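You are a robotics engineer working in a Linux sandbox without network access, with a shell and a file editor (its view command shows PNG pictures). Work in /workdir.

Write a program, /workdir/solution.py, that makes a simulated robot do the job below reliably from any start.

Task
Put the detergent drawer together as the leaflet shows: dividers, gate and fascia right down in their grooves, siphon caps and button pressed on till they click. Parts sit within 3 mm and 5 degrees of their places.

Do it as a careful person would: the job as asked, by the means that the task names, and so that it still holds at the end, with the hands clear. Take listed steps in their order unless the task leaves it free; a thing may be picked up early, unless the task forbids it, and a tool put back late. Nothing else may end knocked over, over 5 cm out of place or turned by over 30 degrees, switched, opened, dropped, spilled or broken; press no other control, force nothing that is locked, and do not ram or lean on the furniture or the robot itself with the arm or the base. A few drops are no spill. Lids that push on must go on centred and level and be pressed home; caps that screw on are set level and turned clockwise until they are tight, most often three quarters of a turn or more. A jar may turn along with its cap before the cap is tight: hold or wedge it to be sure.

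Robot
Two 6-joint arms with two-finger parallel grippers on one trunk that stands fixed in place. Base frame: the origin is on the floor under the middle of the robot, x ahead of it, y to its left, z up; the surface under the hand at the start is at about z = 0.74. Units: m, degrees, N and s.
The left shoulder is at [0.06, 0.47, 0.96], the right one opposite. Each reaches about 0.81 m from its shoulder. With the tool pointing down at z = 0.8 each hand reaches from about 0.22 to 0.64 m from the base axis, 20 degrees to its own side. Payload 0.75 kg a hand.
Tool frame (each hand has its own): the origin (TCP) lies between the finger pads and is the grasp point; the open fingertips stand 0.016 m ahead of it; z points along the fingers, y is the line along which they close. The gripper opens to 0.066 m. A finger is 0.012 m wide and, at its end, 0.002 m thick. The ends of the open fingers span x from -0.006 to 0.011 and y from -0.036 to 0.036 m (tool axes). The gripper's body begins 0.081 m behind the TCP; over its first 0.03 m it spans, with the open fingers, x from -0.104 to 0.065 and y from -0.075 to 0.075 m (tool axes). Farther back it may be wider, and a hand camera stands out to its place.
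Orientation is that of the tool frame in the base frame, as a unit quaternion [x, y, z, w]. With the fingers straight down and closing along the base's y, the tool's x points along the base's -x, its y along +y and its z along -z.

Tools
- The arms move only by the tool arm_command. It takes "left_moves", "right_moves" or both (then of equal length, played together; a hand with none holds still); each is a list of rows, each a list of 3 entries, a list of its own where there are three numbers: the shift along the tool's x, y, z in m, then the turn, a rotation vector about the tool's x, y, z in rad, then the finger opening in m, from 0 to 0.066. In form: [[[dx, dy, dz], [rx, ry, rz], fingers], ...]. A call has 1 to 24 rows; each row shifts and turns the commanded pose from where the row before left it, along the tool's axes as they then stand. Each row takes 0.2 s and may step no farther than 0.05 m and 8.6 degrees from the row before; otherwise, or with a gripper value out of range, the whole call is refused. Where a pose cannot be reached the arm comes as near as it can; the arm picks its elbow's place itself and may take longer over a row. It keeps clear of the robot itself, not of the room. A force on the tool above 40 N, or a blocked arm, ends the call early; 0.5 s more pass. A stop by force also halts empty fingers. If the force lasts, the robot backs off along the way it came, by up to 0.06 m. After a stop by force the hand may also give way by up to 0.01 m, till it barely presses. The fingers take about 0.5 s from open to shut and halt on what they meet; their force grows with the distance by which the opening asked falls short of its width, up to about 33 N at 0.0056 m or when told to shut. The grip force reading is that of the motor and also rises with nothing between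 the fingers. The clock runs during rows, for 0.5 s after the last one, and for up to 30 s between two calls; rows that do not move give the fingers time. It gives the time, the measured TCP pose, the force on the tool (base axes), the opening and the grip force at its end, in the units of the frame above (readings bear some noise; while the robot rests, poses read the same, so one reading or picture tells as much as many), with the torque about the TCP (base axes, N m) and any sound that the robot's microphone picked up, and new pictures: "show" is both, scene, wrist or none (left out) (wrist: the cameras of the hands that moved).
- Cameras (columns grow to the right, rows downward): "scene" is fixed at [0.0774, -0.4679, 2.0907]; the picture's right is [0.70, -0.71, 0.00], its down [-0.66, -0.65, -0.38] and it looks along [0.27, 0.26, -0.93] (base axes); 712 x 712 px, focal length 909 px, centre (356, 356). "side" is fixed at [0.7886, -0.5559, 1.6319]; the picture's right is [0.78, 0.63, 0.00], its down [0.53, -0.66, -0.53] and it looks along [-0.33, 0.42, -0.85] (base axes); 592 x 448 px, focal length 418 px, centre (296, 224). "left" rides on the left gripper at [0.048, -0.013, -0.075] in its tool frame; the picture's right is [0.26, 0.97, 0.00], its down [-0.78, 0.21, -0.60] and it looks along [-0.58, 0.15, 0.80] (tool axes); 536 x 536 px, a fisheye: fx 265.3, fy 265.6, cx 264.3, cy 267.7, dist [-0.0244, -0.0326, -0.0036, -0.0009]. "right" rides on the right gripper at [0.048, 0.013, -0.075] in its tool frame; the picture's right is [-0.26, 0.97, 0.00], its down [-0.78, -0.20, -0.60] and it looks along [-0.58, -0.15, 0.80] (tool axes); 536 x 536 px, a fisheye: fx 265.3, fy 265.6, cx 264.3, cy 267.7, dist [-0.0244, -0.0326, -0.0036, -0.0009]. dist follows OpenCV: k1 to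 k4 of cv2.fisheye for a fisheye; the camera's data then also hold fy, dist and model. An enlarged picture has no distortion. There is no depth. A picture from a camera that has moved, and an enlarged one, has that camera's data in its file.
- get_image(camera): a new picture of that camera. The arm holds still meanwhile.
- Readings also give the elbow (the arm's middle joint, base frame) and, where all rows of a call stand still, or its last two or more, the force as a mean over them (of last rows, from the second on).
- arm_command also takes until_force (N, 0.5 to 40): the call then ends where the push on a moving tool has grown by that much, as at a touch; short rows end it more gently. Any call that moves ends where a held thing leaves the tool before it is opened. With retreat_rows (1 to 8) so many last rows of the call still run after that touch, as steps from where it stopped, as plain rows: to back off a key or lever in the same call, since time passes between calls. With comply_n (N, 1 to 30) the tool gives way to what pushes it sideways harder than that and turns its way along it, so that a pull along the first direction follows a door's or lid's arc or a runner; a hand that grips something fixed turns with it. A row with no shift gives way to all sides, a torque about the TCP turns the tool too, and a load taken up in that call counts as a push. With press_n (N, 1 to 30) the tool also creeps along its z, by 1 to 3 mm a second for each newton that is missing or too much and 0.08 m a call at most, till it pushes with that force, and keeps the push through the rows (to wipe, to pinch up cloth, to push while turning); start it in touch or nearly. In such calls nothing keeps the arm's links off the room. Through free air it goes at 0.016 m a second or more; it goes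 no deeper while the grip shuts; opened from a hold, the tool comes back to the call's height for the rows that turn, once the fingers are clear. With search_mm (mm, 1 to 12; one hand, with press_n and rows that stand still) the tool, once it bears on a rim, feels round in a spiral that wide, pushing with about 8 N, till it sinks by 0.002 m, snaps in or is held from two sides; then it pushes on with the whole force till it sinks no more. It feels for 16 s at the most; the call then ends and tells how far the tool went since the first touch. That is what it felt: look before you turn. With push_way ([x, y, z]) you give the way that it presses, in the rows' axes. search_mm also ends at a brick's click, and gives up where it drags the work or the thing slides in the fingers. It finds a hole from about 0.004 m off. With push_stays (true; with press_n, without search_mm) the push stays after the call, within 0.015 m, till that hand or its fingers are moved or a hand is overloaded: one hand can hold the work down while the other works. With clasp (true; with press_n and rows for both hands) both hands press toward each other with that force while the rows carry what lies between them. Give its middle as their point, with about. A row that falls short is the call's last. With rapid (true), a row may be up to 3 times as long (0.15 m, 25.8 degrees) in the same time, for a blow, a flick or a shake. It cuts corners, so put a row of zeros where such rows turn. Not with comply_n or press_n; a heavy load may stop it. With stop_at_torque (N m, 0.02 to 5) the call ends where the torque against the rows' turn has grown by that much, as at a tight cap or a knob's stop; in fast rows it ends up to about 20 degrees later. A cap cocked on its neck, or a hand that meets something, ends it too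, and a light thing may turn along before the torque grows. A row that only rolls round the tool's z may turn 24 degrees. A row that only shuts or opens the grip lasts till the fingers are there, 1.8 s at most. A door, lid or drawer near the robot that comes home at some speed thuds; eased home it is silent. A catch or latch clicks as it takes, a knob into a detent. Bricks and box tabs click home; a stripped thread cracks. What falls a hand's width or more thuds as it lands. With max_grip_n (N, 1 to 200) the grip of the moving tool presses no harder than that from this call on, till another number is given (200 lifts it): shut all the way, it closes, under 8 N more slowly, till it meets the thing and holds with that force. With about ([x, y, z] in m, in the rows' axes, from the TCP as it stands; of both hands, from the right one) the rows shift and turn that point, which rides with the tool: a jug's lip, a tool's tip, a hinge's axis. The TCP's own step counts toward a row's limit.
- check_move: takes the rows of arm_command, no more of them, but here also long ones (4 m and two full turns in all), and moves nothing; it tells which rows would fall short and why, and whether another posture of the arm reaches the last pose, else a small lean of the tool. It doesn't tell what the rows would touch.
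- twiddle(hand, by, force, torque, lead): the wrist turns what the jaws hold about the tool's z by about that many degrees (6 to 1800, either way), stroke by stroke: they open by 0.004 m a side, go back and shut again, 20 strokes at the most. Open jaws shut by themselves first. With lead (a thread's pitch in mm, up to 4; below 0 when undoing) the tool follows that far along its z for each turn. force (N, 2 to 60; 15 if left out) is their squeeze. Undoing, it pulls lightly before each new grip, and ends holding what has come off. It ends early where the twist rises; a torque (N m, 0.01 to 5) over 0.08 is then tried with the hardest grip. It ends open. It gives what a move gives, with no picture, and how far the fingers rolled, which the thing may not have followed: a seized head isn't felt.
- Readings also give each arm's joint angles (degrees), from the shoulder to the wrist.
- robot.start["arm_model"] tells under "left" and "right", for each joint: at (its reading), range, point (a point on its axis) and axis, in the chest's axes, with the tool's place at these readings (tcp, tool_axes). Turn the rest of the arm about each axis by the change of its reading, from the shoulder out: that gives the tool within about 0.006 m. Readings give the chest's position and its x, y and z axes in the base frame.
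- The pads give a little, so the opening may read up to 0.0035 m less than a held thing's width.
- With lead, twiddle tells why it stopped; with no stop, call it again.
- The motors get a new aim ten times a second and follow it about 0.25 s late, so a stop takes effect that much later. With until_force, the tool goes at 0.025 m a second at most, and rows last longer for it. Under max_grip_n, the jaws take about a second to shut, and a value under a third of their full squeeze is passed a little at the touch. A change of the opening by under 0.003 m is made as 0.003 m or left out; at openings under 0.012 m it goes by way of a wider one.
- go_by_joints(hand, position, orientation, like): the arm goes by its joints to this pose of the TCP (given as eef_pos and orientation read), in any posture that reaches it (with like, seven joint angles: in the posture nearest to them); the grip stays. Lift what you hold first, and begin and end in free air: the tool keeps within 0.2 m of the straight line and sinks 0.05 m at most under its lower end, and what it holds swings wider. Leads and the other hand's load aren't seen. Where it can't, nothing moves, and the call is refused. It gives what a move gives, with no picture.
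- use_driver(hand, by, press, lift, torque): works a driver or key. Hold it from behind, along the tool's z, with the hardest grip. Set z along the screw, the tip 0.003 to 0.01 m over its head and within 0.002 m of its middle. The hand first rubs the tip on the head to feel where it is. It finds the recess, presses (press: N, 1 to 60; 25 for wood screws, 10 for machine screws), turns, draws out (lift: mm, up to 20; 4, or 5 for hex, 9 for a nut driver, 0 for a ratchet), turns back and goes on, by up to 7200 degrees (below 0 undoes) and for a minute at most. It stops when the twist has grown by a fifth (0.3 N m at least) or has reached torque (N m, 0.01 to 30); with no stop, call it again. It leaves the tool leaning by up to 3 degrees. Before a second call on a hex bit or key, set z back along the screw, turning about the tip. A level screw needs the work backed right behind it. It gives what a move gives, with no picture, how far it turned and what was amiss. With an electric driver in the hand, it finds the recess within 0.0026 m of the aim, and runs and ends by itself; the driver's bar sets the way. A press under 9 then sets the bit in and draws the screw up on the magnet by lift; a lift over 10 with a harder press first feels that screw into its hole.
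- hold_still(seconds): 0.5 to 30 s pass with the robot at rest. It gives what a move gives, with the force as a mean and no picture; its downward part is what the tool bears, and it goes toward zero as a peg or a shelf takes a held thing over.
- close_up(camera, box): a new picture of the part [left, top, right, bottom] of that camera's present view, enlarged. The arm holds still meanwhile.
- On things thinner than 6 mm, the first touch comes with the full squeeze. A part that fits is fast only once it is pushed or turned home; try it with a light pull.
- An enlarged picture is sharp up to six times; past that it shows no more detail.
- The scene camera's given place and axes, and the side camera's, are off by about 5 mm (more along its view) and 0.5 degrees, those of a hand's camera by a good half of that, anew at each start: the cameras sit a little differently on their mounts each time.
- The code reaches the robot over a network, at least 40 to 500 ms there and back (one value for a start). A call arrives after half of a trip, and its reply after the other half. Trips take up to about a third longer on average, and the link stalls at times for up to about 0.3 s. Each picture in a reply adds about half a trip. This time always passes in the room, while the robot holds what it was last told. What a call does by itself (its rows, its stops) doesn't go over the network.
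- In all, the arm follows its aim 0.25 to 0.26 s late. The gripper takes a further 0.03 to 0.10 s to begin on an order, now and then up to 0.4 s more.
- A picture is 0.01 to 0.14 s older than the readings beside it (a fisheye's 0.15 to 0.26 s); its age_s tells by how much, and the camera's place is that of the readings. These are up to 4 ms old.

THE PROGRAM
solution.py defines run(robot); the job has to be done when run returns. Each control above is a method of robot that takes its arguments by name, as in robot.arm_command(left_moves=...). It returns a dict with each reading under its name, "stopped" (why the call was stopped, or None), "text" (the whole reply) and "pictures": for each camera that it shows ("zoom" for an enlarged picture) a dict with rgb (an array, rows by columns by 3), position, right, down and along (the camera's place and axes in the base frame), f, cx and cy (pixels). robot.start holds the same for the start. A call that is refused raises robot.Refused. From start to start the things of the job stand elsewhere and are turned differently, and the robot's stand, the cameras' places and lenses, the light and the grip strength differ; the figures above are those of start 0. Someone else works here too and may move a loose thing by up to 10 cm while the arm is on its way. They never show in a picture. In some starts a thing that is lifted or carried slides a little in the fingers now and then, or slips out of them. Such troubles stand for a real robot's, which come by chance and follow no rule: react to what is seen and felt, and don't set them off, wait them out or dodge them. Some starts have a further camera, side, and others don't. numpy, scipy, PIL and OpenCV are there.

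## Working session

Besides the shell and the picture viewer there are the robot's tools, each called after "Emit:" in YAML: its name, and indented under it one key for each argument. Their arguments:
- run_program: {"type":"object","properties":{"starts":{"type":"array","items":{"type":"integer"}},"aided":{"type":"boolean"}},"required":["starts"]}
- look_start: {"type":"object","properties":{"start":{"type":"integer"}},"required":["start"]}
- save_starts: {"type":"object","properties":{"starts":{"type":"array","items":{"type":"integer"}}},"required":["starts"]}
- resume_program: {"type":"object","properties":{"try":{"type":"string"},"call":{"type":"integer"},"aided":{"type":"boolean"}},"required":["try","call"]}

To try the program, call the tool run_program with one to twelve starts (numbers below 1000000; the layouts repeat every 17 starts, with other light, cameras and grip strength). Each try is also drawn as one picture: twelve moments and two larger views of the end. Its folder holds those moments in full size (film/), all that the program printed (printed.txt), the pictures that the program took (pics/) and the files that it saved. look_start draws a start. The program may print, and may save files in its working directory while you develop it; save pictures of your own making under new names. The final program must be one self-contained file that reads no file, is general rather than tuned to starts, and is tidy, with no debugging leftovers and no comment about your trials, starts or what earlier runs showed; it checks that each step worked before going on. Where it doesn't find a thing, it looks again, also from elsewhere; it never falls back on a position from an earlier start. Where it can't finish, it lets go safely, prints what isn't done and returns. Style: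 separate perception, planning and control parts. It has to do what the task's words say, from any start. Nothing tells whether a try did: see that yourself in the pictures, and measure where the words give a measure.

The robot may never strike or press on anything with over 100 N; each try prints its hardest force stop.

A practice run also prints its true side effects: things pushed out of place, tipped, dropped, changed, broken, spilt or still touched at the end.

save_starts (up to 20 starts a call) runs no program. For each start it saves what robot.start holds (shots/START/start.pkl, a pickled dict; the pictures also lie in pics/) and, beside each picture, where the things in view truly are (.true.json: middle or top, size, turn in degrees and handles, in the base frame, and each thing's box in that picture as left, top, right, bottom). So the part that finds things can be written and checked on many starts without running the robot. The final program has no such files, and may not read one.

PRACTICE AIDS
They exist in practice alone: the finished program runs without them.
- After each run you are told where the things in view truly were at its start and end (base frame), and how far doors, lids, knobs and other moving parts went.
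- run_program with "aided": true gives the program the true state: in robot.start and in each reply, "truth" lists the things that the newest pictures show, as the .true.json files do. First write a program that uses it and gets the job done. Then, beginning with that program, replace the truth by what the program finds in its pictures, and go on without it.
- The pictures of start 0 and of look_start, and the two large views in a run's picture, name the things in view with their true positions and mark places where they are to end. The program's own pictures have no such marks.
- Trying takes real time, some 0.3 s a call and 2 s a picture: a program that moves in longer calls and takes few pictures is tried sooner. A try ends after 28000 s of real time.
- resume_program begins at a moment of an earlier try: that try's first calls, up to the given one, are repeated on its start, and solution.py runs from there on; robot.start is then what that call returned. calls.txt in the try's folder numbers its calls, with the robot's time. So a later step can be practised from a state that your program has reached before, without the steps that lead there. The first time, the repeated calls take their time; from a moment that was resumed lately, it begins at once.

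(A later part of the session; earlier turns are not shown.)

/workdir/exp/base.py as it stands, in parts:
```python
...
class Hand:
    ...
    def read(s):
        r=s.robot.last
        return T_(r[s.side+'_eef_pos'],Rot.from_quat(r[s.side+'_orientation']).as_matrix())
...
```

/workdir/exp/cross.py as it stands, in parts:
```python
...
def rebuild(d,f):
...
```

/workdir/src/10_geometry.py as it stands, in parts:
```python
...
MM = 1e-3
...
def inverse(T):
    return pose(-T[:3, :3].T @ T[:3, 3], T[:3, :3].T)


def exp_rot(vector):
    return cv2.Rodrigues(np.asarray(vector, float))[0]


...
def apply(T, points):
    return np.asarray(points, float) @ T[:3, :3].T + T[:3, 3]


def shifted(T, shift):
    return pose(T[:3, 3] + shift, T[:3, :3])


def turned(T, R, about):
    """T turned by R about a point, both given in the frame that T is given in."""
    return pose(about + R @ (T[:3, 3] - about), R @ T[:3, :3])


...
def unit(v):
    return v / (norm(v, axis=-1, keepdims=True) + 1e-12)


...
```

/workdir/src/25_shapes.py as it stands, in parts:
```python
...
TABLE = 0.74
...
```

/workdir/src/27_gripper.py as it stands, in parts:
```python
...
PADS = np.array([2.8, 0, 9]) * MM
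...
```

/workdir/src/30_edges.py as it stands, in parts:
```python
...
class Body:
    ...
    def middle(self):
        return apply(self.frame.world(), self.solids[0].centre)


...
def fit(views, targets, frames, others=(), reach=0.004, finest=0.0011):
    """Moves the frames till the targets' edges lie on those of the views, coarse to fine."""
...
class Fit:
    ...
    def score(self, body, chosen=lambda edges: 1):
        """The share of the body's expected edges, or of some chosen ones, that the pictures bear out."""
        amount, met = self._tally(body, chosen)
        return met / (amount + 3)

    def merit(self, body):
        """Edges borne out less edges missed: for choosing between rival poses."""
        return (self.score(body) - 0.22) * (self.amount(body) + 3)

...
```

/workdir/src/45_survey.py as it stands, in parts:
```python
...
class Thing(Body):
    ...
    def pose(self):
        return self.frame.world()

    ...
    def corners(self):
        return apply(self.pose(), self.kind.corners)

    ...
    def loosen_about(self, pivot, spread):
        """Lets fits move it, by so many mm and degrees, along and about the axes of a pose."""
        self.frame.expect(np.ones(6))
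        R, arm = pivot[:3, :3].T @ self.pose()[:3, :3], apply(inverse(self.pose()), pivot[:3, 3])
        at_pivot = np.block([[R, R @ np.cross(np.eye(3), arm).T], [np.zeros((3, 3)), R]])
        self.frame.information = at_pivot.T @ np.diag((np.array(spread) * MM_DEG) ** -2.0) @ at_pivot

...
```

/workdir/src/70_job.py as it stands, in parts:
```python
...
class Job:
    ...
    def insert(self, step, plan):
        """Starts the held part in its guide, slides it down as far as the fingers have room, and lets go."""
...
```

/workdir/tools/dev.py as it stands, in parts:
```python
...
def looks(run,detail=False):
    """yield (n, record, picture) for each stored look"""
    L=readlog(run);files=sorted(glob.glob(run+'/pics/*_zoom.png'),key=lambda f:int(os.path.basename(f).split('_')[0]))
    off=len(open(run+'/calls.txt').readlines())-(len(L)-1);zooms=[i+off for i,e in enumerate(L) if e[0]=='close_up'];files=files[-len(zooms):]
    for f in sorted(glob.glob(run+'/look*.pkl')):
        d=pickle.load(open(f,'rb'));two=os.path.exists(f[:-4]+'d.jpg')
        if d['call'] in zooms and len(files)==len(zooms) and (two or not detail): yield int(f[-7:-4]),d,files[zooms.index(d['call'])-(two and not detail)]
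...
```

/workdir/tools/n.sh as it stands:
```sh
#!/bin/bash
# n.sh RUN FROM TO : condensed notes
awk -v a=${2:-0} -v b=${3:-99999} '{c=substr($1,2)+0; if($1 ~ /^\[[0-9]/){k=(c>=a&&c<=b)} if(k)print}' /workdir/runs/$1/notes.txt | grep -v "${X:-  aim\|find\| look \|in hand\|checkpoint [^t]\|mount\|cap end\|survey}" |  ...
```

View /workdir/view/a.png

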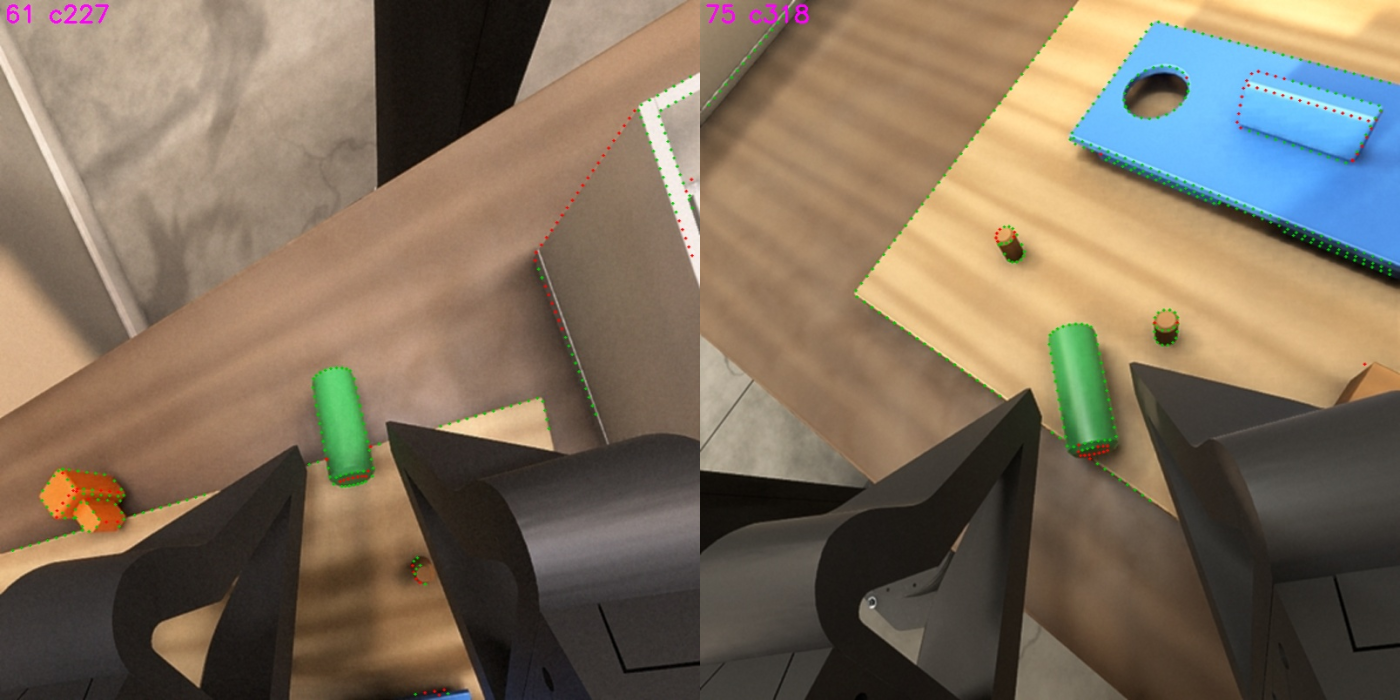

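```bash
cd /workdir && for r in runs/034_* runs/031_*; do echo -n "$r "; grep mount $r/notes.txt | awk '{$1="";$2="";$3="";printf "%s |",$0}'; echo; done; echo; for r in runs/034_* runs/031_*; do grep -A0 "take \|gripped" $r/notes.txt | paste - - | grep "take cap\|take button" | sed 's/np.float64//g; s/  */ /g' | awk -v r=$r '{print r,$0}' | cut -c6-170; done | head -50
```

```text
runs/034_start1    left 0.96 [-2.35 -2.69 2.59 0.42 -0.02 -0.21] |   right 0.97 [-1.06 2.1 -2.01 -0.19 0.02 0.32] |
runs/034_start14    left 0.97 [ 5.3 -3.15 -1.94 -0.03 0.04 0.28] |   right 0.98 [ 1.74 0.78 0.64 -0.03 -0.31 -0.27] |
runs/034_start2    left 0.97 [-1.87 -1.53 2.37 0.31 -0.13 -0.02] |   right 0.98 [-2.85 -1.82 1.74 -0.01 -0.11 0.24] |
runs/034_start3    left 0.96 [ 0.19 -0.04 4.56 -0.03 -0. -0.1 ] |   right 0.97 [ 0.79 0.38 -4.01 -0.08 0.04 0.15] |
runs/034_start4    left 0.96 [-3.78 0.69 -1.83 0.13 0.18 -0.05] |   right 0.96 [ 0.21 -1.45 1.4 0.01 -0.13 0.24] |
runs/034_start6    left 0.97 [-1.01 -0.6 -0.67 -0.05 -0.04 0.09] |   right 0.96 [ 0.18 0.43 3. -0.13 -0.14 0.09] |
runs/034_start7    left 0.98 [ 0.55 2.83 1.58 -0.09 -0.02 0. ] |   right 0.94 [ 0.03 2.06 -2.16 0.05 -0.02 0.27] |
runs/034_start9    left 0.95 [ 0.81 -2.79 -0.43 0.11 0.28 -0.43] |   right 0.97 [ 1.24 2.07 -1.14 -0.05 -0.1 0.16] |
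runs/031_start0    left 0.98 [-2. -0.66 -3.37 0.1 -0.06 -0.09] |   right 0.98 [ 2. 2.96 4.35 0.23 -0.17 0. ] |
runs/031_start1    left 0.96 [-2.35 -2.69 2.59 0.42 -0.02 -0.21] |   right 0.97 [-1.06 2.1 -2.01 -0.19 0.02 0.32] |
runs/031_start14    left 0.97 [ 5.3 -3.15 -1.95 -0.03 0.04 0.27] |   right 0.97 [ 1.73 0.78 0.65 -0.03 -0.31 -0.27] |
runs/031_start18    left 0.96 [ 1.47 1.82 -0.72 0.01 0.13 -0.46] |   right 0.95 [ 1.07 -0.1 -5.68 -0.1 0. -0.03] |
runs/031_start5    left 0.96 [-0.18 1.83 7.14 -0.14 -0.07 -0.06] |   right 0.98 [-0.48 -0.43 -6.59 -0.05 0.01 0.11] |
runs/031_start6    left 0.97 [-1.01 -0.6 -0.67 -0.05 -0.04 0.09] |   right 0.96 [ 0.18 0.43 3. -0.13 -0.14 0.09] |
runs/031_start7    left 0.98 [ 0.55 2.83 1.58 -0.09 -0.02 0. ] |   right 0.94 [ 0.03 2.06 -2.16 0.05 -0.02 0.27] |
runs/031_start8    left 0.96 [-0.19 -0.89 4.73 0.19 -0.11 -0. ] |   right 0.96 [0.67 2.47 1.11 0.07 0.02 0.09] |

034_start1 [175 367s] take cap right -3.84 lean 45.0 [ 5.8 0. 38.76] 0.016 0.013000000000000001	--
034_start1 [221 447s] take cap right -2.96 lean 33.0 [ 5.8 0. 38.76] 0.016 0.013000000000000001	
034_start14 [209 447s] take cap right -1.16 lean 7.0 [ 1.09 -4.07 39.54] 0.016 0.013000000000000001	--
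034_start14 [274 565s] take cap right -5.29 lean 37.0 [ 7.02 0. 37.92] 0.016 0.013000000000000001	--
034_start14 [356 724s] take button right -2.97 lean 4.0 [-13.5 0. 17.2] 0.022 0.007	--
034_start14 [393 789s] take button right -3.24 lean 40.0 [ 7.42 -0. 29.22] 0.022 0.013000000000000001	--
034_start2 [259 481s] take cap right -4.02 lean 37.0 [ 7.02 -0. 37.92] 0.016 0.013000000000000001	--
034_start2 [336 617s] take cap right -3.03 lean 44.0 [ 5.8 0. 38.76] 0.016 0.013000000000000001	--
034_start2 [410 746s] take button right -6.33 lean 42.0 [-14.87 0. 28.76] 0.022 0.008	--
034_start3 [257 540s] take cap right -3.5 lean 43.0 [ 5.8 -0. 38.76] 0.016 0.013000000000000001	--
034_start3 [312 649s] take cap right -3.82 lean 45.0 [ 5.8 -0. 38.76] 0.016 0.013000000000000001	--
034_start3 [359 746s] take cap right -3.64 lean 44.0 [ 5.8 -0. 38.76] 0.016 0.013000000000000001	--
034_start3 [398 826s] take cap right -3.42 lean 46.0 [ 5.8 0. 38.76] 0.016 0.013000000000000001	--
034_start3 [505 1051s] take button right -4.05 lean 40.0 [-7.42 0. 29.22] 0.022 0.013000000000000001	--
034_start7 [234 435s] take cap right -9.41 lean 37.0 [10.43 0. 33.47] 0.016 0.013000000000000001	--
034_start7 [268 491s] take cap right -4.45 lean 38.0 [ 7.02 -0. 37.92] 0.016 0.013000000000000001	--
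034_start7 [316 569s] take cap right -2.31 lean 31.0 [10.63 2.85 26.2 ] 0.016 0.013000000000000001	--
034_start7 [340 615s] take cap right -3.4 lean 46.0 [ 5.8 -0. 38.76] 0.016 0.013000000000000001	--
034_start7 [429 765s] take button right -6.22 lean 36.0 [-16.03 0. 26.99] 0.022 0.008	--
034_start9 [205 399s] take cap right -2.62 lean 37.0 [ 4.47 0. 39.43] 0.016 0.013000000000000001	--
034_start9 [269 523s] take cap right -1.0 lean 2.0 [11. -0. 26.2] 0.016 0.013000000000000001	--
034_start9 [308 609s] take cap right -7.05 lean 30.0 [ 8.13 -0. 36.92] 0.016 0.013000000000000001	--
034_start9 [405 792s] take button right -6.36 lean 39.0 [-16.03 0. 26.99] 0.022 0.008	--
031_start0 [200 452s] take cap right -4.47 lean 37.0 [ 7.02 0. 37.92] 0.016 0.013000000000000001	--
031_start0 [270 602s] take cap right -4.07 lean 30.0 [ 8.13 -0. 36.92] 0.016 0.013000000000000001	--
031_start0 [346 763s] take button right -6.5 lean 41.0 [-16.03 0. 26.99] 0.022 0.008	--
031_start1 [197 408s] take cap right -4.02 lean 38.0 [ 7.02 0. 37.92] 0.016 0.013000000000000001	--
031_start1 [255 506s] take cap right -1.55 lean 0.0 [11. 0. 31.8] 0.016 0.013000000000000001	--
031_start18 [172 350s] take cap right -4.02 lean 38.0 [ 7.02 0. 37.92] 0.016 0.013000000000000001	--
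031_start18 [224 435s] take cap right -4.73 lean 32.0 [ 7.21 -0. 45.17] 0.016 0.007	--
031_start18 [301 572s] take button right -4.16 lean 20.0 [ 0. 16.96 12.91] 0.016 0.008	--
031_start18 [325 615s] take button right -3.52 lean 38.0 [ 0. 7.42 29.22] 0.016 0.013000000000000001	--
031_start5 [217 464s] take cap right -3.92 lean 32.0 [ 8.13 0. 36.92] 0.016 0.013000000000000001	--
031_start5 [277 580s] take cap right -3.97 lean 38.0 [ 7.02 0. 37.92] 0.016 0.013000000000000001	--
031_start5 [370 768s] take button right -3.72 lean 3.0 [-18. 0. 16.2] 0.022 0.008	--
031_start5 [395 818s] take button right -3.52 lean 37.0 [-7.42 0. 29.22] 0.022 0.013000000000000001	--
031_start7 [191 375s] take cap right -4.97 lean 37.0 [ 7.02 0. 37.92] 0.016 0.013000000000000001	--
031_start7 [273 520s] take cap right -2.78 lean 30.0 [10.63 2.85 31.8 ] 0.016 0.013000000000000001	--
031_start8 [201 423s] take cap right -4.09 lean 44.0 [ 5.8 -0. 38.76] 0.016 0.013000000000000001	--
031_start8 [253 537s] take cap right -1.81 lean 0.0 [11. 0. 26.2] 0.016 0.013000000000000001	--
031_start8 [290 617s] take cap right -3.98 lean 34.0 [ 8.13 -0. 36.92] 0.016 0.013000000000000001	--
031_start8 [311 669s] take cap right -1.03 lean 5.0 [11.27 0. 27.66] 0.016 0.013000000000000001	--
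031_start8 [341 731s] take cap right -3.54 lean 37.0 [ 7.02 0. 37.92] 0.016 0.013000000000000001	--
031_start8 [437 930s] take button right -2.75 lean 39.0 [-7.42 0. 29.22] 0.022 0.013000000000000001	--
```

```bash
cd /workdir && cat exp/slides.py exp/cross.py exp/zoom.py; X="  aim\|find\| look \|checkpoint [^t]\|mount\|cap end\|survey" W=120 tools/n.sh 034_start4 75 150
```

```text
import sys;sys.path.insert(0,'tools')
from dev import *
globals().update(load_src('47'))
for run in sorted(glob.glob('runs/03[0-9]_*')):
    prev=None;k=0
    for f in sorted(glob.glob(run+'/look*.pkl')):
        d=pickle.load(open(f,'rb'));H=[t for t in d['things'] if t[2] and t[0]!='drawer']
        if not H: prev=None;k=0;continue
        name,T=H[0][:2];h=inverse(d['tool'])@T;k+=1
        if prev is not None and k<=3:
            D=h@inverse(prev);s=apply(D,PADS)-PADS;r=np.degrees(log_rot(D[:3,:3]))
            if norm(s)>0.0017 or norm(r)>4: print(run[5:],f[-7:-4],name[:6],k,'tool',(s/MM).round(1),'world',(d['tool'][:3,:3]@s/MM).round(1),'rot',r.round(1),'lean',np.degrees(np.arccos(-d['tool'][2,2])).round(),'g',(-d['tool'][2,:3]).round(2))
        prev=h
import sys,time;sys.path.insert(0,'tools')
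from dev import *
globals().update(load_src('47'))
def rebuild(d,f):
    tool=Frame(d['tool']);cam=Frame(inverse(d['tool'])@d['camera'],tool)
    v=View(pic(f),cam);v.blockers=[Body(finger_shapes(d['width']),tool)]
    th=[]
    for name,T,h,s in d['things']:
        t=Thing(name,T);t.held,t.seated=h,s;th.append(t)
    D=[t for t in th if t.name=='drawer']
    for t in th:
        if t.held: t.attach(tool,inverse(tool.T)@t.pose())
        elif t.seated and D: t.attach(D[0].frame,inverse(D[0].pose())@t.pose())
    return tool,v,th,D and D[0]
if __name__=='__main__':
  for run in sys.argv[1:]:
    for n,d,f in looks(run):
        if n%3: continue
        tool,v,th,D=rebuild(d,f)
        if not D or D.held: continue
        T=D.frame.T;out=[];t0=time.time()
        for dx in (0,-3,3,-6,6,-9,9,-12,12):
            D.frame.T=T@pose((dx*MM,0,0));D.loosen(2,.05,.1,.5)
            o=fit([v],[t for t in th if D.frame in t.frame.chain()],[D.frame],th,0.002,0.002)
            out.append((o.merit(D),difference(T,D.frame.T)[0]/MM,o.score(D),o.score(D,lambda e:np.abs(e.along[:,0])<.5),o._tally(D,lambda e:np.abs(e.along[:,0])<.5)[0]))
        out=np.array(out);b=out[:,0].argmax();riv=out[np.abs(out[:,1]-out[b,1])>1.5]
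        if out[0,4]>10: print(run[-7:],n,'here',out[0].round(2),'best',out[b].round(2) if abs(out[b,1]-out[0,1])>1 else '', 'rival',riv[riv[:,0].argmax()][[0,1,3]].round(2) if len(riv) else '',round(time.time()-t0,1))
import sys;sys.path.insert(0,'tools');sys.path.insert(0,'exp')
from cross import *
# zoom.py RUN half_mm look...  : crops round both feet of the held thing, raw and with model edges
run='runs/'+sys.argv[1];half=float(sys.argv[2]);ns=[int(a) for a in sys.argv[3:]];tiles=[]
for n,d,f in looks(run):
    if n not in ns: continue
    tool,v,th,D=rebuild(d,f);H=[t for t in th if t.held][0]
    c=H.kind.corners;low=c[c[:,2]<c[:,2].min()+1e-4];P=apply(H.pose(),low);px=v.project(P)
    p=px[np.argmin(px[:,1])];s=v.f/norm(P.mean(0)-v.frame.world()[:3,3])*half*MM;k=200/s
    M=np.array([[k,0,200-k*p[0]],[0,k,200-k*p[1]]]);im=cv2.warpAffine(v.rgb[:,:,::-1],M,(400,400),flags=cv2.INTER_CUBIC);im2=im.copy()
    for g in lay_out([v],th,[],2,0.001):
        for q in g.pixels: cv2.circle(im2,tuple(int(a) for a in (M@np.r_[q,1])*16),20,(0,0,255) if g.body is H else (0,180,0),-1,cv2.LINE_AA,4)
    cv2.putText(im,str(n),(5,25),0,0.8,(255,0,255),2);tiles.append(np.vstack([im,im2]))
cv2.imwrite('view/a.png',np.hstack(tiles))
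[75 133s] slid to [ 0.38 -0. ] -168.195
[75 133s] next short divider -1.6 -1.6 best -1.0
[79 146s] take short divider left -1.79 lean 17.0 [-4.52 0. 41.04] 0.003 0.013
[86 158s] gripped [-0.63 -0.12 0.24] 0.001
[89 160s] in hand [0. 0. 0. 0. 0. 0.]
[92 173s] in hand [0. 0. 0. 0. 0. 0.]
[92 173s] rel [-1.09 26.05 26.57 -0.9 25.75 32.23] 2.1
[94 176s] rel [ 1.11 8.03 6.14 1.44 7.84 10.51] 2.4
[96 179s] rel [-0.14 4.93 1.71 -0.21 4.72 6.41] 1.0
[98 181s] in hand [0. 0. 0. 0. 0. 0.]
[98 181s] rel [0.59 3.05 0.07 0.81 2.76 5.61] 1.4
[101 186s] in hand [0. 0. 0. 0. 0. 0.]
[101 186s] rel [-1.41 23.21 28.98 -1.17 23.05 33.16] 2.3
[103 189s] rel [-1.03 10.18 5.89 -0.84 9.96 10.7 ] 0.7
[109 201s] rel [-0.39 7.55 2.78 -0.8 7.33 7.65] 0.8
[111 203s] in hand [0. 0. 0. 0. 0. 0.]
[111 203s] rel [-0.17 2.62 -0.82 -0.48 2.26 5.3 ] 2.5
[114 208s] in hand [0. 0. 0. 0. 0. 0.]
[114 208s] rel [-1.96 25.72 29.12 -2.12 25.53 33.63] 2.1
[116 211s] rel [ 1.37 6.25 6.84 1.71 6.08 11.12] 1.4
[120 218s] rel [1.09 2.69 3.3 1.16 2.5 7.76] 0.5
[122 221s] in hand [0. 0. 0. 0. 0. 0.]
[122 221s] rel [-1.13 0.54 -6.58 -0.11 0.21 -0.82] 5.0
[124 223s] rel [-1.31 0.75 -7.26 -0.17 0.38 -1.19] 5.7
[127 228s] in hand [0. 0. 0. 0. 0. 0.]
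[127 228s] rel [ 1.44 21.97 29.62 0.89 21.86 33.01] 1.8
[129 231s] rel [ 0.27 8.05 7.66 0.16 7.91 11.54] 0.5
[131 234s] rel [0.12 4.54 2.28 0.02 4.31 7.16] 0.2
[133 236s] in hand [0. 0. 0. 0. 0. 0.]
[133 236s] rel [ 0.3 0.44 -5.69 0.24 0.04 0.84] 2.3
[135 238s] rel [-0.55 0.74 -6.75 -0.28 0.32 -0.13] 3.3
[138 243s] in hand [0. 0. 0. 0. 0. 0.]
[138 243s] rel [-0.91 22.87 28.4 -0.96 22.75 31.9 ] 2.1
[140 246s] rel [-1.19 13.93 7.75 -1.16 13.75 12.1 ] 1.0
[149 264s] rel [-1.89 8.96 2.8 -1.88 8.74 7.66] 0.4
```

```bash
cd /workdir && cat > exp/slide2.py <<'E'
import sys;sys.path.insert(0,'tools');sys.path.insert(0,'exp')
from cross import *
import re
SY,SR=float(sys.argv[1]),float(sys.argv[2])
for run in sys.argv[3:]:
    txt=open(run+'/notes.txt').read().splitlines()
    hover=set()
    for a,b in zip(txt,txt[1:]):
        pass
    calls=[int(l[1:].split()[0]) for l in txt if 'in hand' in l]
    out=[];last=None
    for n,d,f in looks(run):
        if d['call'] not in calls: continue
        H=[t for t in d['things'] if t[2] and t[0] in('short divider','gate','long divider','fascia')]
        if not H: continue
        tool,v,th,D=rebuild(d,f);H=[t for t in th if t.held][0]
        if H.corners()[:,2].min()<TABLE+0.058 and D and norm((H.middle()-D.middle())[:2])<.13: continue
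        T=H.frame.T;ax=X if H.name=='fascia' else Y;ax=ax*np.sign((T[:3,:3]@ax)[1])
        if abs((T[:3,:3]@ax)[1])<.9: continue
        mid=np.array([-6*MM,0,0]) if H.name=='fascia' else np.zeros(3)
        S=turned(T,exp_rot(np.cross(T[:3,:3]@ax,Y)),PADS);S=shifted(S,-Y*apply(S,mid)[1])
        g=unit(-tool.T[2,:3]*(1,0,1));R=np.c_[np.cross(Y,g),Y,g]
        best=None
        for s0 in (0,4):
            H.frame.T=shifted(S,g*s0*MM);H.loosen_about(tool.T@pose(PADS,R),(1,SY,4,SR,2,SR));
            o=fit([v],[H],[H.frame],th,0.002,0.0008)
            s=(apply(H.frame.T@inverse(S),PADS)-PADS)@R/MM
            if best is None or o.merit(H)>best[0]+1: best=(o.merit(H),s,o.score(H))
        y0=(apply(T@inverse(S),PADS)-PADS)[1]/MM
        if H.name!=last: print('\n',run[5:],H.name[:5],end=' ');last=H.name
        print('%d:(%.1f %.1f y%.1f)'%(n,best[1][0],best[1][2],y0),end=' ')
E
time python3 exp/slide2.py 0.15 0.7 runs/034_start4 runs/034_start2 runs/034_start3 runs/034_start7 runs/034_start9 runs/034_start14 runs/034_start6
```

```text
 034_start4 long  4:(-0.3 0.3 y0.1) 5:(-0.2 0.3 y0.0) 10:(-0.0 -0.1 y-0.1) 
 034_start4 short 23:(-0.0 0.3 y-0.1) 24:(0.7 4.7 y-0.9) 28:(0.5 4.3 y-0.8) 32:(0.5 4.0 y-0.8) 37:(0.4 3.8 y-0.8) 42:(0.4 3.7 y-0.7) 46:(0.6 4.8 y-1.0) 51:(0.7 7.9 y-1.4) 55:(0.6 7.1 y-1.3) 59:(0.6 6.3 y-1.2) 63:(0.6 6.8 y-1.2) 67:(-0.1 7.6 y-1.5) 71:(-0.2 6.8 y-1.3) 79:(-0.1 1.0 y-0.1) 80:(-0.0 0.4 y-0.2) 84:(-0.0 0.9 y-0.2) 88:(-0.0 0.8 y-0.2) 92:(-0.0 0.9 y-0.2) 96:(-0.0 1.1 y-0.3) 100:(-0.0 1.1 y-0.3) 105:(-0.4 6.4 y-1.2) 
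 034_start2 long  4:(-0.0 0.0 y0.0) 5:(-0.0 0.1 y0.0) 
 034_start2 short 18:(0.4 -0.6 y0.1) 19:(0.1 -0.2 y0.1) 28:(0.2 -0.3 y0.1) 29:(-0.0 0.1 y-0.1) 
 034_start2 gate 38:(0.4 -0.4 y0.3) 39:(0.6 -0.4 y0.2) 43:(0.3 -0.2 y0.2) 47:(0.3 -0.2 y0.1) 52:(0.2 -0.1 y0.1) 56:(0.2 -0.1 y0.1) 60:(0.2 -0.1 y0.1) 64:(0.2 -0.1 y0.2) 69:(0.2 -0.2 y0.1) 73:(0.2 -0.2 y0.1) 
 034_start2 fasci 140:(0.0 0.3 y-0.2) 141:(-0.0 0.1 y-0.3) 
 034_start3 long  4:(-0.0 0.0 y-0.0) 5:(-0.0 0.0 y-0.1) 10:(-0.0 -0.0 y-0.0) 
 034_start3 short 23:(0.1 -0.2 y0.1) 24:(0.0 0.0 y-0.0) 33:(0.2 -0.3 y0.0) 34:(-0.1 0.1 y-0.0) 
 034_start3 gate 43:(-0.5 -1.2 y0.3) 44:(-0.3 -0.5 y0.2) 45:(-0.3 -0.5 y0.2) 49:(-0.4 -0.8 y0.3) 50:(-0.4 -0.8 y0.3) 51:(-0.5 -1.0 y0.3) 
 034_start3 fasci 135:(-0.3 0.3 y-0.5) 136:(-0.2 -0.0 y-0.2) 
 034_start7 long  4:(-0.0 0.0 y0.1) 5:(-0.0 0.1 y0.0) 
 034_start7 short 18:(0.0 -0.1 y-0.0) 19:(-0.1 0.4 y-0.1) 28:(-0.1 -0.1 y0.0) 29:(0.0 -0.2 y0.0) 
 034_start7 gate 38:(-0.4 -1.2 y0.2) 39:(0.4 1.1 y-0.1) 44:(0.2 0.6 y-0.0) 48:(0.1 0.4 y-0.0) 53:(0.1 0.2 y0.0) 54:(0.6 1.8 y-0.3) 
 034_start7 fasci 170:(0.1 0.3 y-0.2) 171:(-0.1 0.3 y-0.2) 
 034_start9 long  7:(0.0 -0.1 y-0.0) 8:(-0.0 0.1 y-0.0) 14:(0.0 -0.0 y-0.0) 20:(0.1 -0.2 y-0.1) 
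 034_start9 short 29:(-0.0 -0.1 y0.0) 30:(0.0 -0.1 y0.0) 39:(0.3 -0.5 y0.1) 40:(0.3 -0.4 y0.1) 
 034_start9 gate 49:(-0.3 -1.1 y0.2) 50:(-0.3 -1.0 y0.2) 
 034_start9 fasci 122:(0.1 0.1 y-0.1) 123:(-0.2 0.0 y-0.1) 
 034_start14 long  4:(0.0 0.1 y-0.0) 5:(-0.0 -0.1 y-0.1) 10:(-0.1 -0.3 y-0.1) 15:(-0.0 -0.2 y-0.1) 
 034_start14 short 29:(-0.1 0.2 y-0.0) 30:(-0.0 -0.1 y-0.1) 39:(0.1 0.0 y-0.1) 40:(-0.1 -0.0 y-0.0) 
 034_start14 gate 50:(-0.3 -0.7 y0.2) 51:(-0.6 -1.7 y0.6) 
 034_start14 fasci 136:(-0.1 -0.3 y0.0) 137:(-0.1 -0.4 y-0.2) 141:(-0.2 0.5 y-0.2) 146:(-0.3 -0.3 y-0.1) 152:(-0.4 -0.1 y-0.2) 158:(0.1 0.1 y-0.1) 163:(-0.1 0.1 y-0.2) 170:(0.1 0.1 y0.1) 
 034_start6 long  4:(-0.3 0.5 y0.2) 5:(-1.1 4.5 y0.9) 
 034_start6 short 14:(0.3 -0.2 y0.0) 15:(0.2 -0.2 y0.0) 20:(0.1 -0.1 y-0.1) 24:(-0.1 0.1 y-0.2) 29:(-0.3 0.2 y-0.1) 
real	0m5.233s
user	0m5.002s
sys	0m0.172s
```

```bash
cd /workdir && X="find\|in hand\|checkpoint [^t]\|mount\|cap end\|survey\| look " W=100 tools/n.sh 034_start2 122 250 | grep -v "  aim\| aim" ; rm -f view/a.png; python3 exp/zoom.py 034_start2 14 41 42 46 75 76 77
```

```text
[122 238s] rel [-0.36 5.25 3.54 -0.39 5.05 8.07] 0.6
[124 241s] rel [ 0.16 -1.4 -7.38 -0.55 -1.58 -3.08] 2.1
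[124 241s] down 0.000
[126 246s] rel [ 0.01 -1.03 -43.15 0.29 -1.03 -43.11] 31.7
[129 250s] off seat short divider 0.62 [0.08 0.03 0.04] 0.185
[129 250s] next gate -3.3 -3.3 best -1.2
[133 261s] take gate left -3.58 lean 44.0 [ 2.97 0. 48.93] 0.003 0.013
[143 282s] gripped [-0.17 0.23 0.76] 0.002
[149 294s] rel [ 1.18 -24.77 28.37 1.24 -24.55 33.17] 2.1
[151 298s] rel [-0.96 -7.96 2.35 -1.3 -7.75 7.07] 3.3
[153 301s] rel [ 0.05 -4.68 3.32 0.04 -4.48 7.94] 0.4
[155 303s] rel [-0.41 -1.58 -3.67 -0.17 -1.34 1.33] 1.8
[158 309s] rel [ 0.56 -25.14 27.61 0.81 -24.93 32.29] 1.4
[160 312s] rel [-1.09 -6.32 7.64 -1.24 -6.1 12.38] 1.7
[163 317s] rel [-0.77 -1.2 1.94 -0.61 -0.99 6.62] 0.9
[165 320s] rel [-0.87 1.51 -0.25 -1.04 1.8 5.23] 1.7
[168 325s] rel [ 0.33 -21.62 27.96 0.23 -21.41 32.66] 0.9
[170 329s] rel [ 0.25 -11.46 7.89 0.52 -11.27 12.41] 0.5
[172 332s] rel [ 0.09 -7.3 1.91 -0. -7.08 6.71] 0.5
[174 334s] rel [-0.01 -1.65 -6.31 0.11 -1.43 -1.39] 1.4
[176 337s] rel [ 0.6 -1.69 -5.97 0.71 -1.43 -0.76] 1.1
[179 342s] rel [ 0.97 -26.99 26.72 1.37 -26.8 31.21] 1.9
[181 345s] rel [ 0.16 -6.73 5.13 -0.2 -6.54 9.61] 0.3
[183 348s] rel [-0.23 -4.52 3.55 -0.18 -4.31 8.23] 0.8
[185 351s] rel [-1.48 -0.81 -1.7 -1.55 -0.57 3.28] 2.6
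[188 356s] rel [ 2.62 -26.05 25.77 2.75 -25.83 30.59] 4.6
[190 360s] rel [ 0.1 -4.19 7.62 0.18 -3.99 12.2 ] 1.1
[192 362s] rel [-0.4 0.85 3.41 -0.14 1.08 8.28] 0.8
[194 365s] rel [-2.22 5.94 -0.53 -2.29 6.19 4.65] 3.0
[197 371s] rel [ 0.09 -18.36 26.98 0.05 -18.17 31.47] 0.9
[199 374s] rel [ 0.27 -13.68 11.21 0.4 -13.5 15.61] 2.9
[202 379s] rel [ 0.74 -10.55 3.14 0.68 -10.33 7.9 ] 0.5
[204 382s] rel [ 0.92 -4.73 -3.96 0.99 -4.48 1.15] 0.9
[206 388s] TROUBLE the gate does not enter its guide
[206 388s] checkpoint trouble
[216 396s] next gate -2.0 -2.1 best -1.3
[218 409s] rel [ 1.14 -23.15 26.75 1.42 -22.93 31.55] 2.4
[220 412s] rel [-0.69 -7.8 3. -0.71 -7.64 7.14] 3.0
[225 421s] rel [ 0.04 -4.24 3.5 0.11 -4.04 8.08] 1.0
[227 425s] rel [-0.28 -1.81 -4.26 -0.08 -1.57 0.83] 2.5
[229 427s] rel [-0.01 -1.6 -5.34 0.32 -1.36 -0.36] 3.1
[232 432s] rel [ 0.37 -25.51 26.85 0.39 -25.3 31.62] 1.4
[234 435s] rel [-1.72 -5.56 4.26 -1.71 -5.38 8.63] 2.5
[236 438s] rel [-0.28 -1.68 1.93 -0.07 -1.48 6.58] 0.3
[238 441s] rel [-1.51 1.99 -0.22 -1.57 2.24 4.91] 2.2
[241 447s] rel [ 0.65 -21.06 27.49 0.61 -20.83 32.41] 1.5
[243 450s] rel [ 1.22 -11.65 11.48 1.04 -11.42 16.36] 2.7
[245 452s] rel [ 0.16 -7.67 3.23 0.28 -7.48 7.74] 0.1
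[247 455s] rel [-0.22 -1.55 -7.8 0.31 -1.37 -3.38] 2.5
[247 455s] down 0.001
[249 460s] rel [ 0.55 -0.96 -42.22 0.45 -0.96 -41.82] 30.1
```

View /workdir/view/a.png

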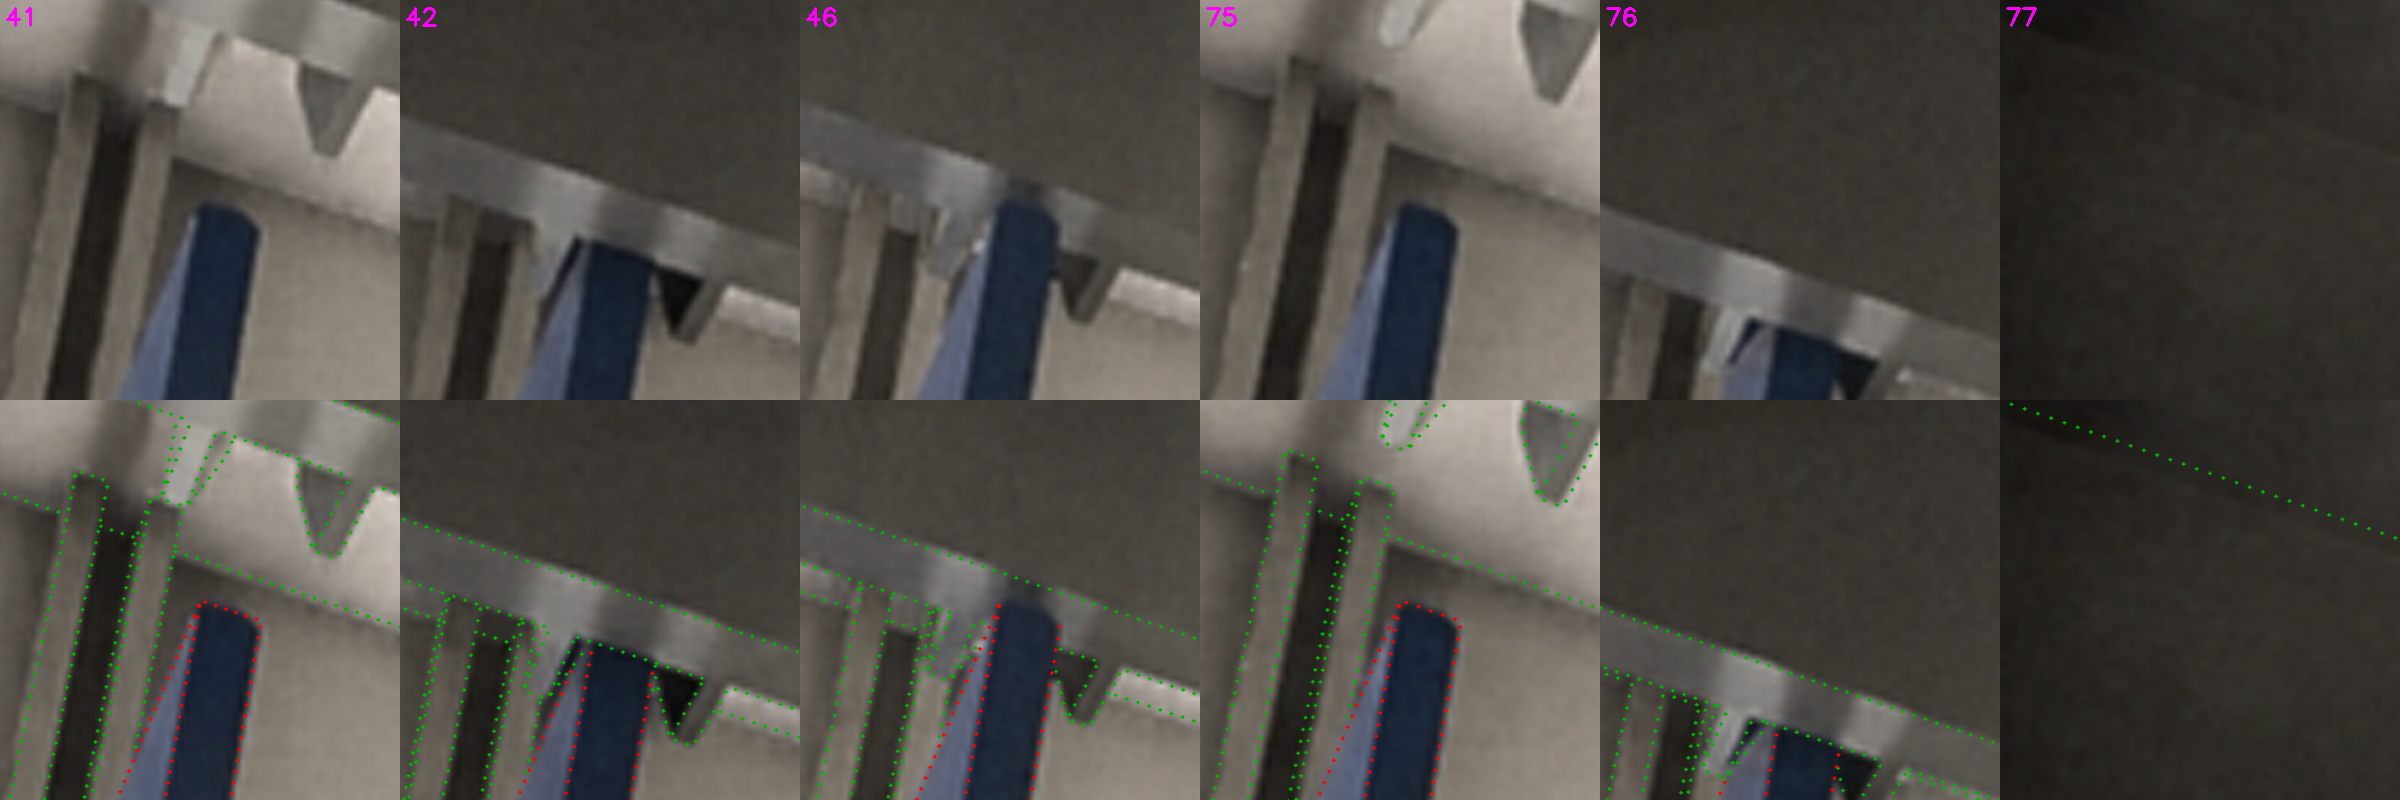

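```bash
cd /workdir && grep -H "TROUBLE" runs/0[23]*/notes.txt | sed 's/runs.//; s/.notes.txt//; s/TROUBLE//' | cut -c1-110 | grep -v "nowhere" | tail -60; sed -n 182,345p src/45_survey.py
```

```text
031_start6:[32 19s]  the drawer is not to be seen
031_start6:[46 19s]  the drawer is not to be seen
031_start6:[56 19s]  the drawer is not to be seen
031_start6:[66 19s]  the drawer is not to be seen
031_start6:[80 19s]  the drawer is not to be seen
031_start6:[94 19s]  the drawer is not to be seen
031_start6:[104 19s]  the drawer is not to be seen
031_start6:[114 19s]  the drawer is not to be seen
031_start6:[124 19s]  the drawer is not to be seen
031_start6:[138 19s]  the drawer is not to be seen
031_start6:[148 19s]  the drawer is not to be seen
031_start6:[158 19s]  the drawer is not to be seen
031_start7:[408 704s]  the cap does not enter its guide
031_start7:[521 846s]  the cap does not enter its guide
031_start7:[643 997s]  the cap does not enter its guide
031_start7:[764 1148s]  the cap does not enter its guide
031_start7:[890 1317s]  the cap does not enter its guide
031_start7:[910 1353s]  the cap is not where it was
031_start8:[294 629s]  the cap is not where it was
031_start8:[604 1257s]  the fascia is not right down
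031_start8:[656 1359s]  the fascia is not right down
031_start8:[710 1465s]  the fascia is not right down
031_start8:[765 1572s]  the fascia is not right down
031_start8:[817 1674s]  the fascia is not right down
033_start8:[572 1185s]  the fascia is not right down
033_start8:[625 1292s]  the fascia is not right down
033_start8:[679 1401s]  the fascia is not right down
033_start8:[733 1505s]  the fascia is not right down
033_start8:[785 1605s]  the fascia is not right down
034_start1:[236 475s]  the right arm was stopped: stopped in row 1 (right hand): the force on the tool passed 
034_start14:[379 765s]  the button is not where it was
034_start14:[478 943s]  SVD did not converge
034_start14:[492 966s]  SVD did not converge
034_start14:[511 992s]  SVD did not converge
034_start14:[530 1018s]  SVD did not converge
034_start14:[725 1344s]  the fascia does not enter its guide
034_start2:[206 388s]  the gate does not enter its guide
034_start3:[163 344s]  the drawer is not where it was
034_start3:[186 390s]  the drawer is not where it was
034_start3:[203 424s]  the drawer is not where it was
034_start3:[220 460s]  SVD did not converge
034_start3:[326 678s]  the fingers do not get to the cap
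034_start3:[374 781s]  the fingers do not get to the cap
034_start3:[588 1207s]  the left arm cannot go that way
034_start4:[165 290s]  the short divider does not enter its guide
034_start4:[248 438s]  the left arm was stopped: stopped in row 5 (left hand): the held thing left the tool; t
034_start4:[348 610s]  the short divider does not enter its guide
034_start4:[364 624s]  there is no way to get the short divider to its place
034_start4:[373 624s]  there is no way to get the short divider to its place
034_start6:[131 260s]  the left arm cannot go that way
034_start6:[142 272s]  the left arm cannot go that way
034_start6:[157 287s]  the left arm cannot go that way
034_start6:[172 303s]  the left arm cannot go that way
034_start6:[183 315s]  the left arm cannot go that way
034_start7:[176 317s]  the drawer is not where it was
034_start7:[238 441s]  the cap is not where it was
034_start7:[413 734s]  the button is not where it was
034_start7:[550 912s]  the button does not enter its guide
034_start9:[32 63s]  the fingers missed the long divider
034_start9:[274 535s]  the cap is not where it was
                    for foot in (a + 0.21 * unit(b - a), b - 0.21 * unit(b - a)):
                        found.append(pose(foot + 0.096 * inward, np.c_[np.cross(inward, Z), inward, Z]))
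        return found

    def guesses(self, kind, boards, count):
        """Resting poses whose outline best matches the map of the thing's tone."""
        step = 1 if kind.radius < 0.05 else 2
        values = cv2.resize(self.maps[kind.tone], None, fx=1 / step, fy=1 / step, interpolation=cv2.INTER_AREA)
        half = int(1.25 * kind.radius / self.CELL / step) + 6
        values = cv2.copyMakeBorder(values, 2 * half, 2 * half, 2 * half, 2 * half, cv2.BORDER_CONSTANT)
        found = []
        for cells in self.blobs(kind.tone, 1500 * kind.radius):
            low, high = cells.min(0) // step, cells.max(0) // step + 1
            window = values[low[1] + half:high[1] + 3 * half, low[0] + half:high[0] + 3 * half]
            spot = self.point(cells.mean(0), TABLE + BOARD)
            floor = ground(boards, spot[None])[0]
            for rest in kind.rests:
                span = 360 / (kind.turns if rest[2, 2] > 0.5 else 1)
                for yaw in np.arange(0, span, min(0.25 / kind.radius, 10)):
                    T = kind.resting(rot(Z, yaw) @ rest, *spot[:2], floor)
                    middle = apply(T, kind.centre)
                    template = self._template(kind, T, self.cells(middle[None])[0], step, half)
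                    _, best, _, at = cv2.minMaxLoc(cv2.matchTemplate(window, template, cv2.TM_CCORR))
                    there = self.point((low + at) * step + (step - 1) / 2, middle[2])
                    found.append((best, shifted(T, there - middle)))
        return self._distinct(kind, sorted(found, key=lambda guess: -guess[0]), count)

    def _template(self, kind, T, centre, step, half):
        """Rewards the tone within the thing's outline, most on its top, and none of it around."""
        whole, top = np.zeros((2, 2 * half + 1, 2 * half + 1), np.uint8)
        summit = apply(T, kind.corners)[:, 2].max()
        for solid in kind.solids:
            corners = apply(T, solid.corners)
            for mask, points in ((whole, corners), (top, corners[corners[:, 2] > summit - 0.013])):
                if len(points):
                    cells = (self.cells(points) - centre) / step + half
                    cv2.fillConvexPoly(mask, cv2.convexHull(np.round(cells * 8).astype(np.int32)), 1, shift=3)
        around = cv2.dilate(whole, np.ones((7, 7), np.uint8)) - whole
        return sum(weight * mask / max(mask.sum(), 1)
                   for weight, mask in ((0.5, whole), (0.5, top), (-1.0, around))).astype(np.float32)

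    @staticmethod
    def _distinct(kind, ranked, count):
        kept = []
        for quality, T in ranked:
            if len(kept) == count or quality < max(0.12, 0.6 * ranked[0][0]):
                break
            if all(gap(T, other)[1] > 25 or gap(T, other)[0] > 0.6 * kind.radius for other in kept):
                kept.append(T)
        return kept


def best_fit(views, thing, guesses, others, reach=0.006, riders=()):
    """Tries the thing at each guess and leaves it at the best; tells that one's score."""
    best, bodies = (-np.inf, 0.0, thing.frame.T), [thing, *riders]
    for T in guesses:
        thing.frame.T = T
        if thing.name in FURNITURE:
            thing.loosen(15, 0.05, 0.05, 5)
        else:
            thing.loosen(8, 3, 1, 8)
        outcome = fit(views, bodies, [thing.frame], others, reach)
        merit = sum(map(outcome.merit, bodies))
        if merit > best[0] + 0.5:
            best = (merit, outcome.score(thing), thing.frame.T)
    thing.frame.T = best[2]
    return best[1]


def rivals(thing, boards):
    """Poses of a loose part that look much like its present one: level or tipped, end for end, rolled over."""
    T, middle = thing.pose(), thing.middle()
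    poses = [T] if thing.certainty > 0.01 else [T, turned(T, rot(Z, 180), middle)]
    if thing.name == "button":
        poses += [turned(P, rot(P[:3, 2], 90), middle) for P in poses]
    found = []
    for P, bias in itertools.product(poses, 0.3 * thing.kind.radius * np.array([0 * X, X, -X, Y, -Y])):
        P = come_to_rest(thing.kind, turned(P, level(P), middle), boards, bias)
        found += [P] * all(gap(P @ twin, other)[1] > 8 for other in found for twin in thing.kind.twins)
    return found


def evenness(view, T, height):
    """The darkest of a cap's end face as a share of its brightest; None if the view hides it."""
    scale = view.f / norm(apply(T, Z * height * MM) - view.frame.world()[:3, 3])
    shifts = np.array(box(*[np.linspace(-1.5, 1.5, 13)] * 2, (0,)))[:, None, :2] * MM * scale
    face = np.array(lathe([(radius, height) for radius in (1.5, 3, 4, 4.6, 5.2, 5.8)])) * MM
    pixels = view.project(apply(T, face)) + shifts
    colours = view.sample(pixels)
    green = (tone_match(np.full(len(colours), TONE["green"]), colours[:, -24:]).mean(1) > 0.75) & view.contains(pixels).all(1)
    dark, bright = np.percentile(colours[..., 1] + 1, (8, 92), axis=1)
    return (dark / bright)[green].max() if green.sum() > 20 else None


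def tell_ends(view, cap, outcome):
    """Weighs which end of a lying cap is the open one, if the view shows the face of either."""
    T, eye = cap.pose(), view.frame.world()[:3, 3]
    for height, outward in ((0, -1), (40, 1)):
        sight = eye - apply(T, Z * height * MM)
        facing = outward * unit(sight) @ T[:3, 2]
        weight = ramp(facing, 0.3, 0.5) * ramp(facing * view.f / norm(sight) * MM, 0, 2) ** 2
        outlined = outcome.score(cap, lambda edges: edges.outline * (np.abs(edges.points[:, 2] - height * MM) < 0.002)
                                 * (norm(edges.points[:, :2], axis=1) > 0.006))
        ratio = evenness(view, T, height) if weight > 0.5 * cap.certainty and outlined > 0.3 else None
        if ratio is not None:
            cap.certainty += outward * (2 * ramp(ratio, 0.58, 0.82) - 1) * weight
            note("cap end", height, round(ratio, 2), round(facing, 2), round(outlined, 2), round(weight, 2), round(cap.certainty, 2))  #DEV
    if cap.certainty < 0:
        cap.frame.T, cap.certainty = turned(T, rot(T[:3, 1], 180), cap.middle()), -cap.certainty
        cap.square_up()


def find(name, view, chart, known):
    """The thing of that name which the view shows beside the known ones, or None."""
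    kind, boards = KINDS[name], [t for t in known if t.kind.tone == "wood"]
    if name == "leaflet":
        guesses = chart.leaflet_guesses()
    elif kind.tone == "wood":
        guesses = chart.board_guesses(kind, 3)
    elif name == "drawer":
        guesses = [shifted(T, Z * (TABLE - T[2, 3])) for T in chart.guesses(kind, boards, 4)]
    else:
        guesses = [come_to_rest(kind, T, boards) for T in chart.guesses(kind, boards, 4)]
    if name in ("short divider", "gate"):
        guesses += [board.pose() @ flat_pose(x * MM, y * MM, BOARD, 90) for board in boards
                    if board.name == "divider board" for x, y in RAILS]
    guesses = [T for T in guesses if all(norm(apply(T, kind.centre) - t.middle()) > 0.3 * kind.radius
                                         for t in known if t.kind.tone != "wood" or kind.tone == "wood")]
    if not guesses:
        return None
    thing = Thing(name, guesses[0])
    best_fit([view], thing, guesses, known, 0.012 if name in FURNITURE else 0.005)
    T, middle = thing.pose(), thing.middle()
    turns = (0, 90, 180, 270) if kind.tone == "wood" else (0,) if name == "leaflet" else (0, 180)
    twins = [turned(T, rot(Z, turn), middle) for turn in turns]
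    if name not in FURNITURE:
        twins = [T] + rivals(thing, boards)
    thing.score = best_fit([view], thing, twins, known, 0.012 if kind.tone == "wood" else 0.004)
    note("find", name, round(thing.score, 2))  #DEV
    return thing if thing.score > (0.1 if name == "leaflet" else 0.27) else None


def find_all(names, view, chart, known):
    """Adds what it finds to the known things; of rivals for a place the clearer one gets it."""
    for _, group in itertools.groupby(names, lambda name: KINDS[name].tone):
        wanted = list(group)
        while wanted:
            found = [find(name, view, chart, known) for name in dict.fromkeys(wanted)]
            wanted = [name for name in wanted if any(thing and thing.name == name for thing in found)]
            fresh = []
            for thing in sorted(filter(None, found), key=lambda thing: -thing.score):
                if all(norm(thing.middle() - t.middle()) > thing.kind.radius + t.kind.radius for t in fresh):
                    fresh.append(thing)
                    wanted.remove(thing.name)
                    if thing.kind.tone != "wood":
                        chart.strike_out(thing, 15 if thing.name == "leaflet" else 4)
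            known += fresh


def level(T):
    """The smallest turn that makes one of T's axes upright."""
    axis = T[:3, np.argmax(np.abs(T[2, :3]))]
    across = np.cross(axis * np.sign(axis[2]), Z)
    return exp_rot(unit(across) * np.arcsin(min(norm(across), 1.0)))
```

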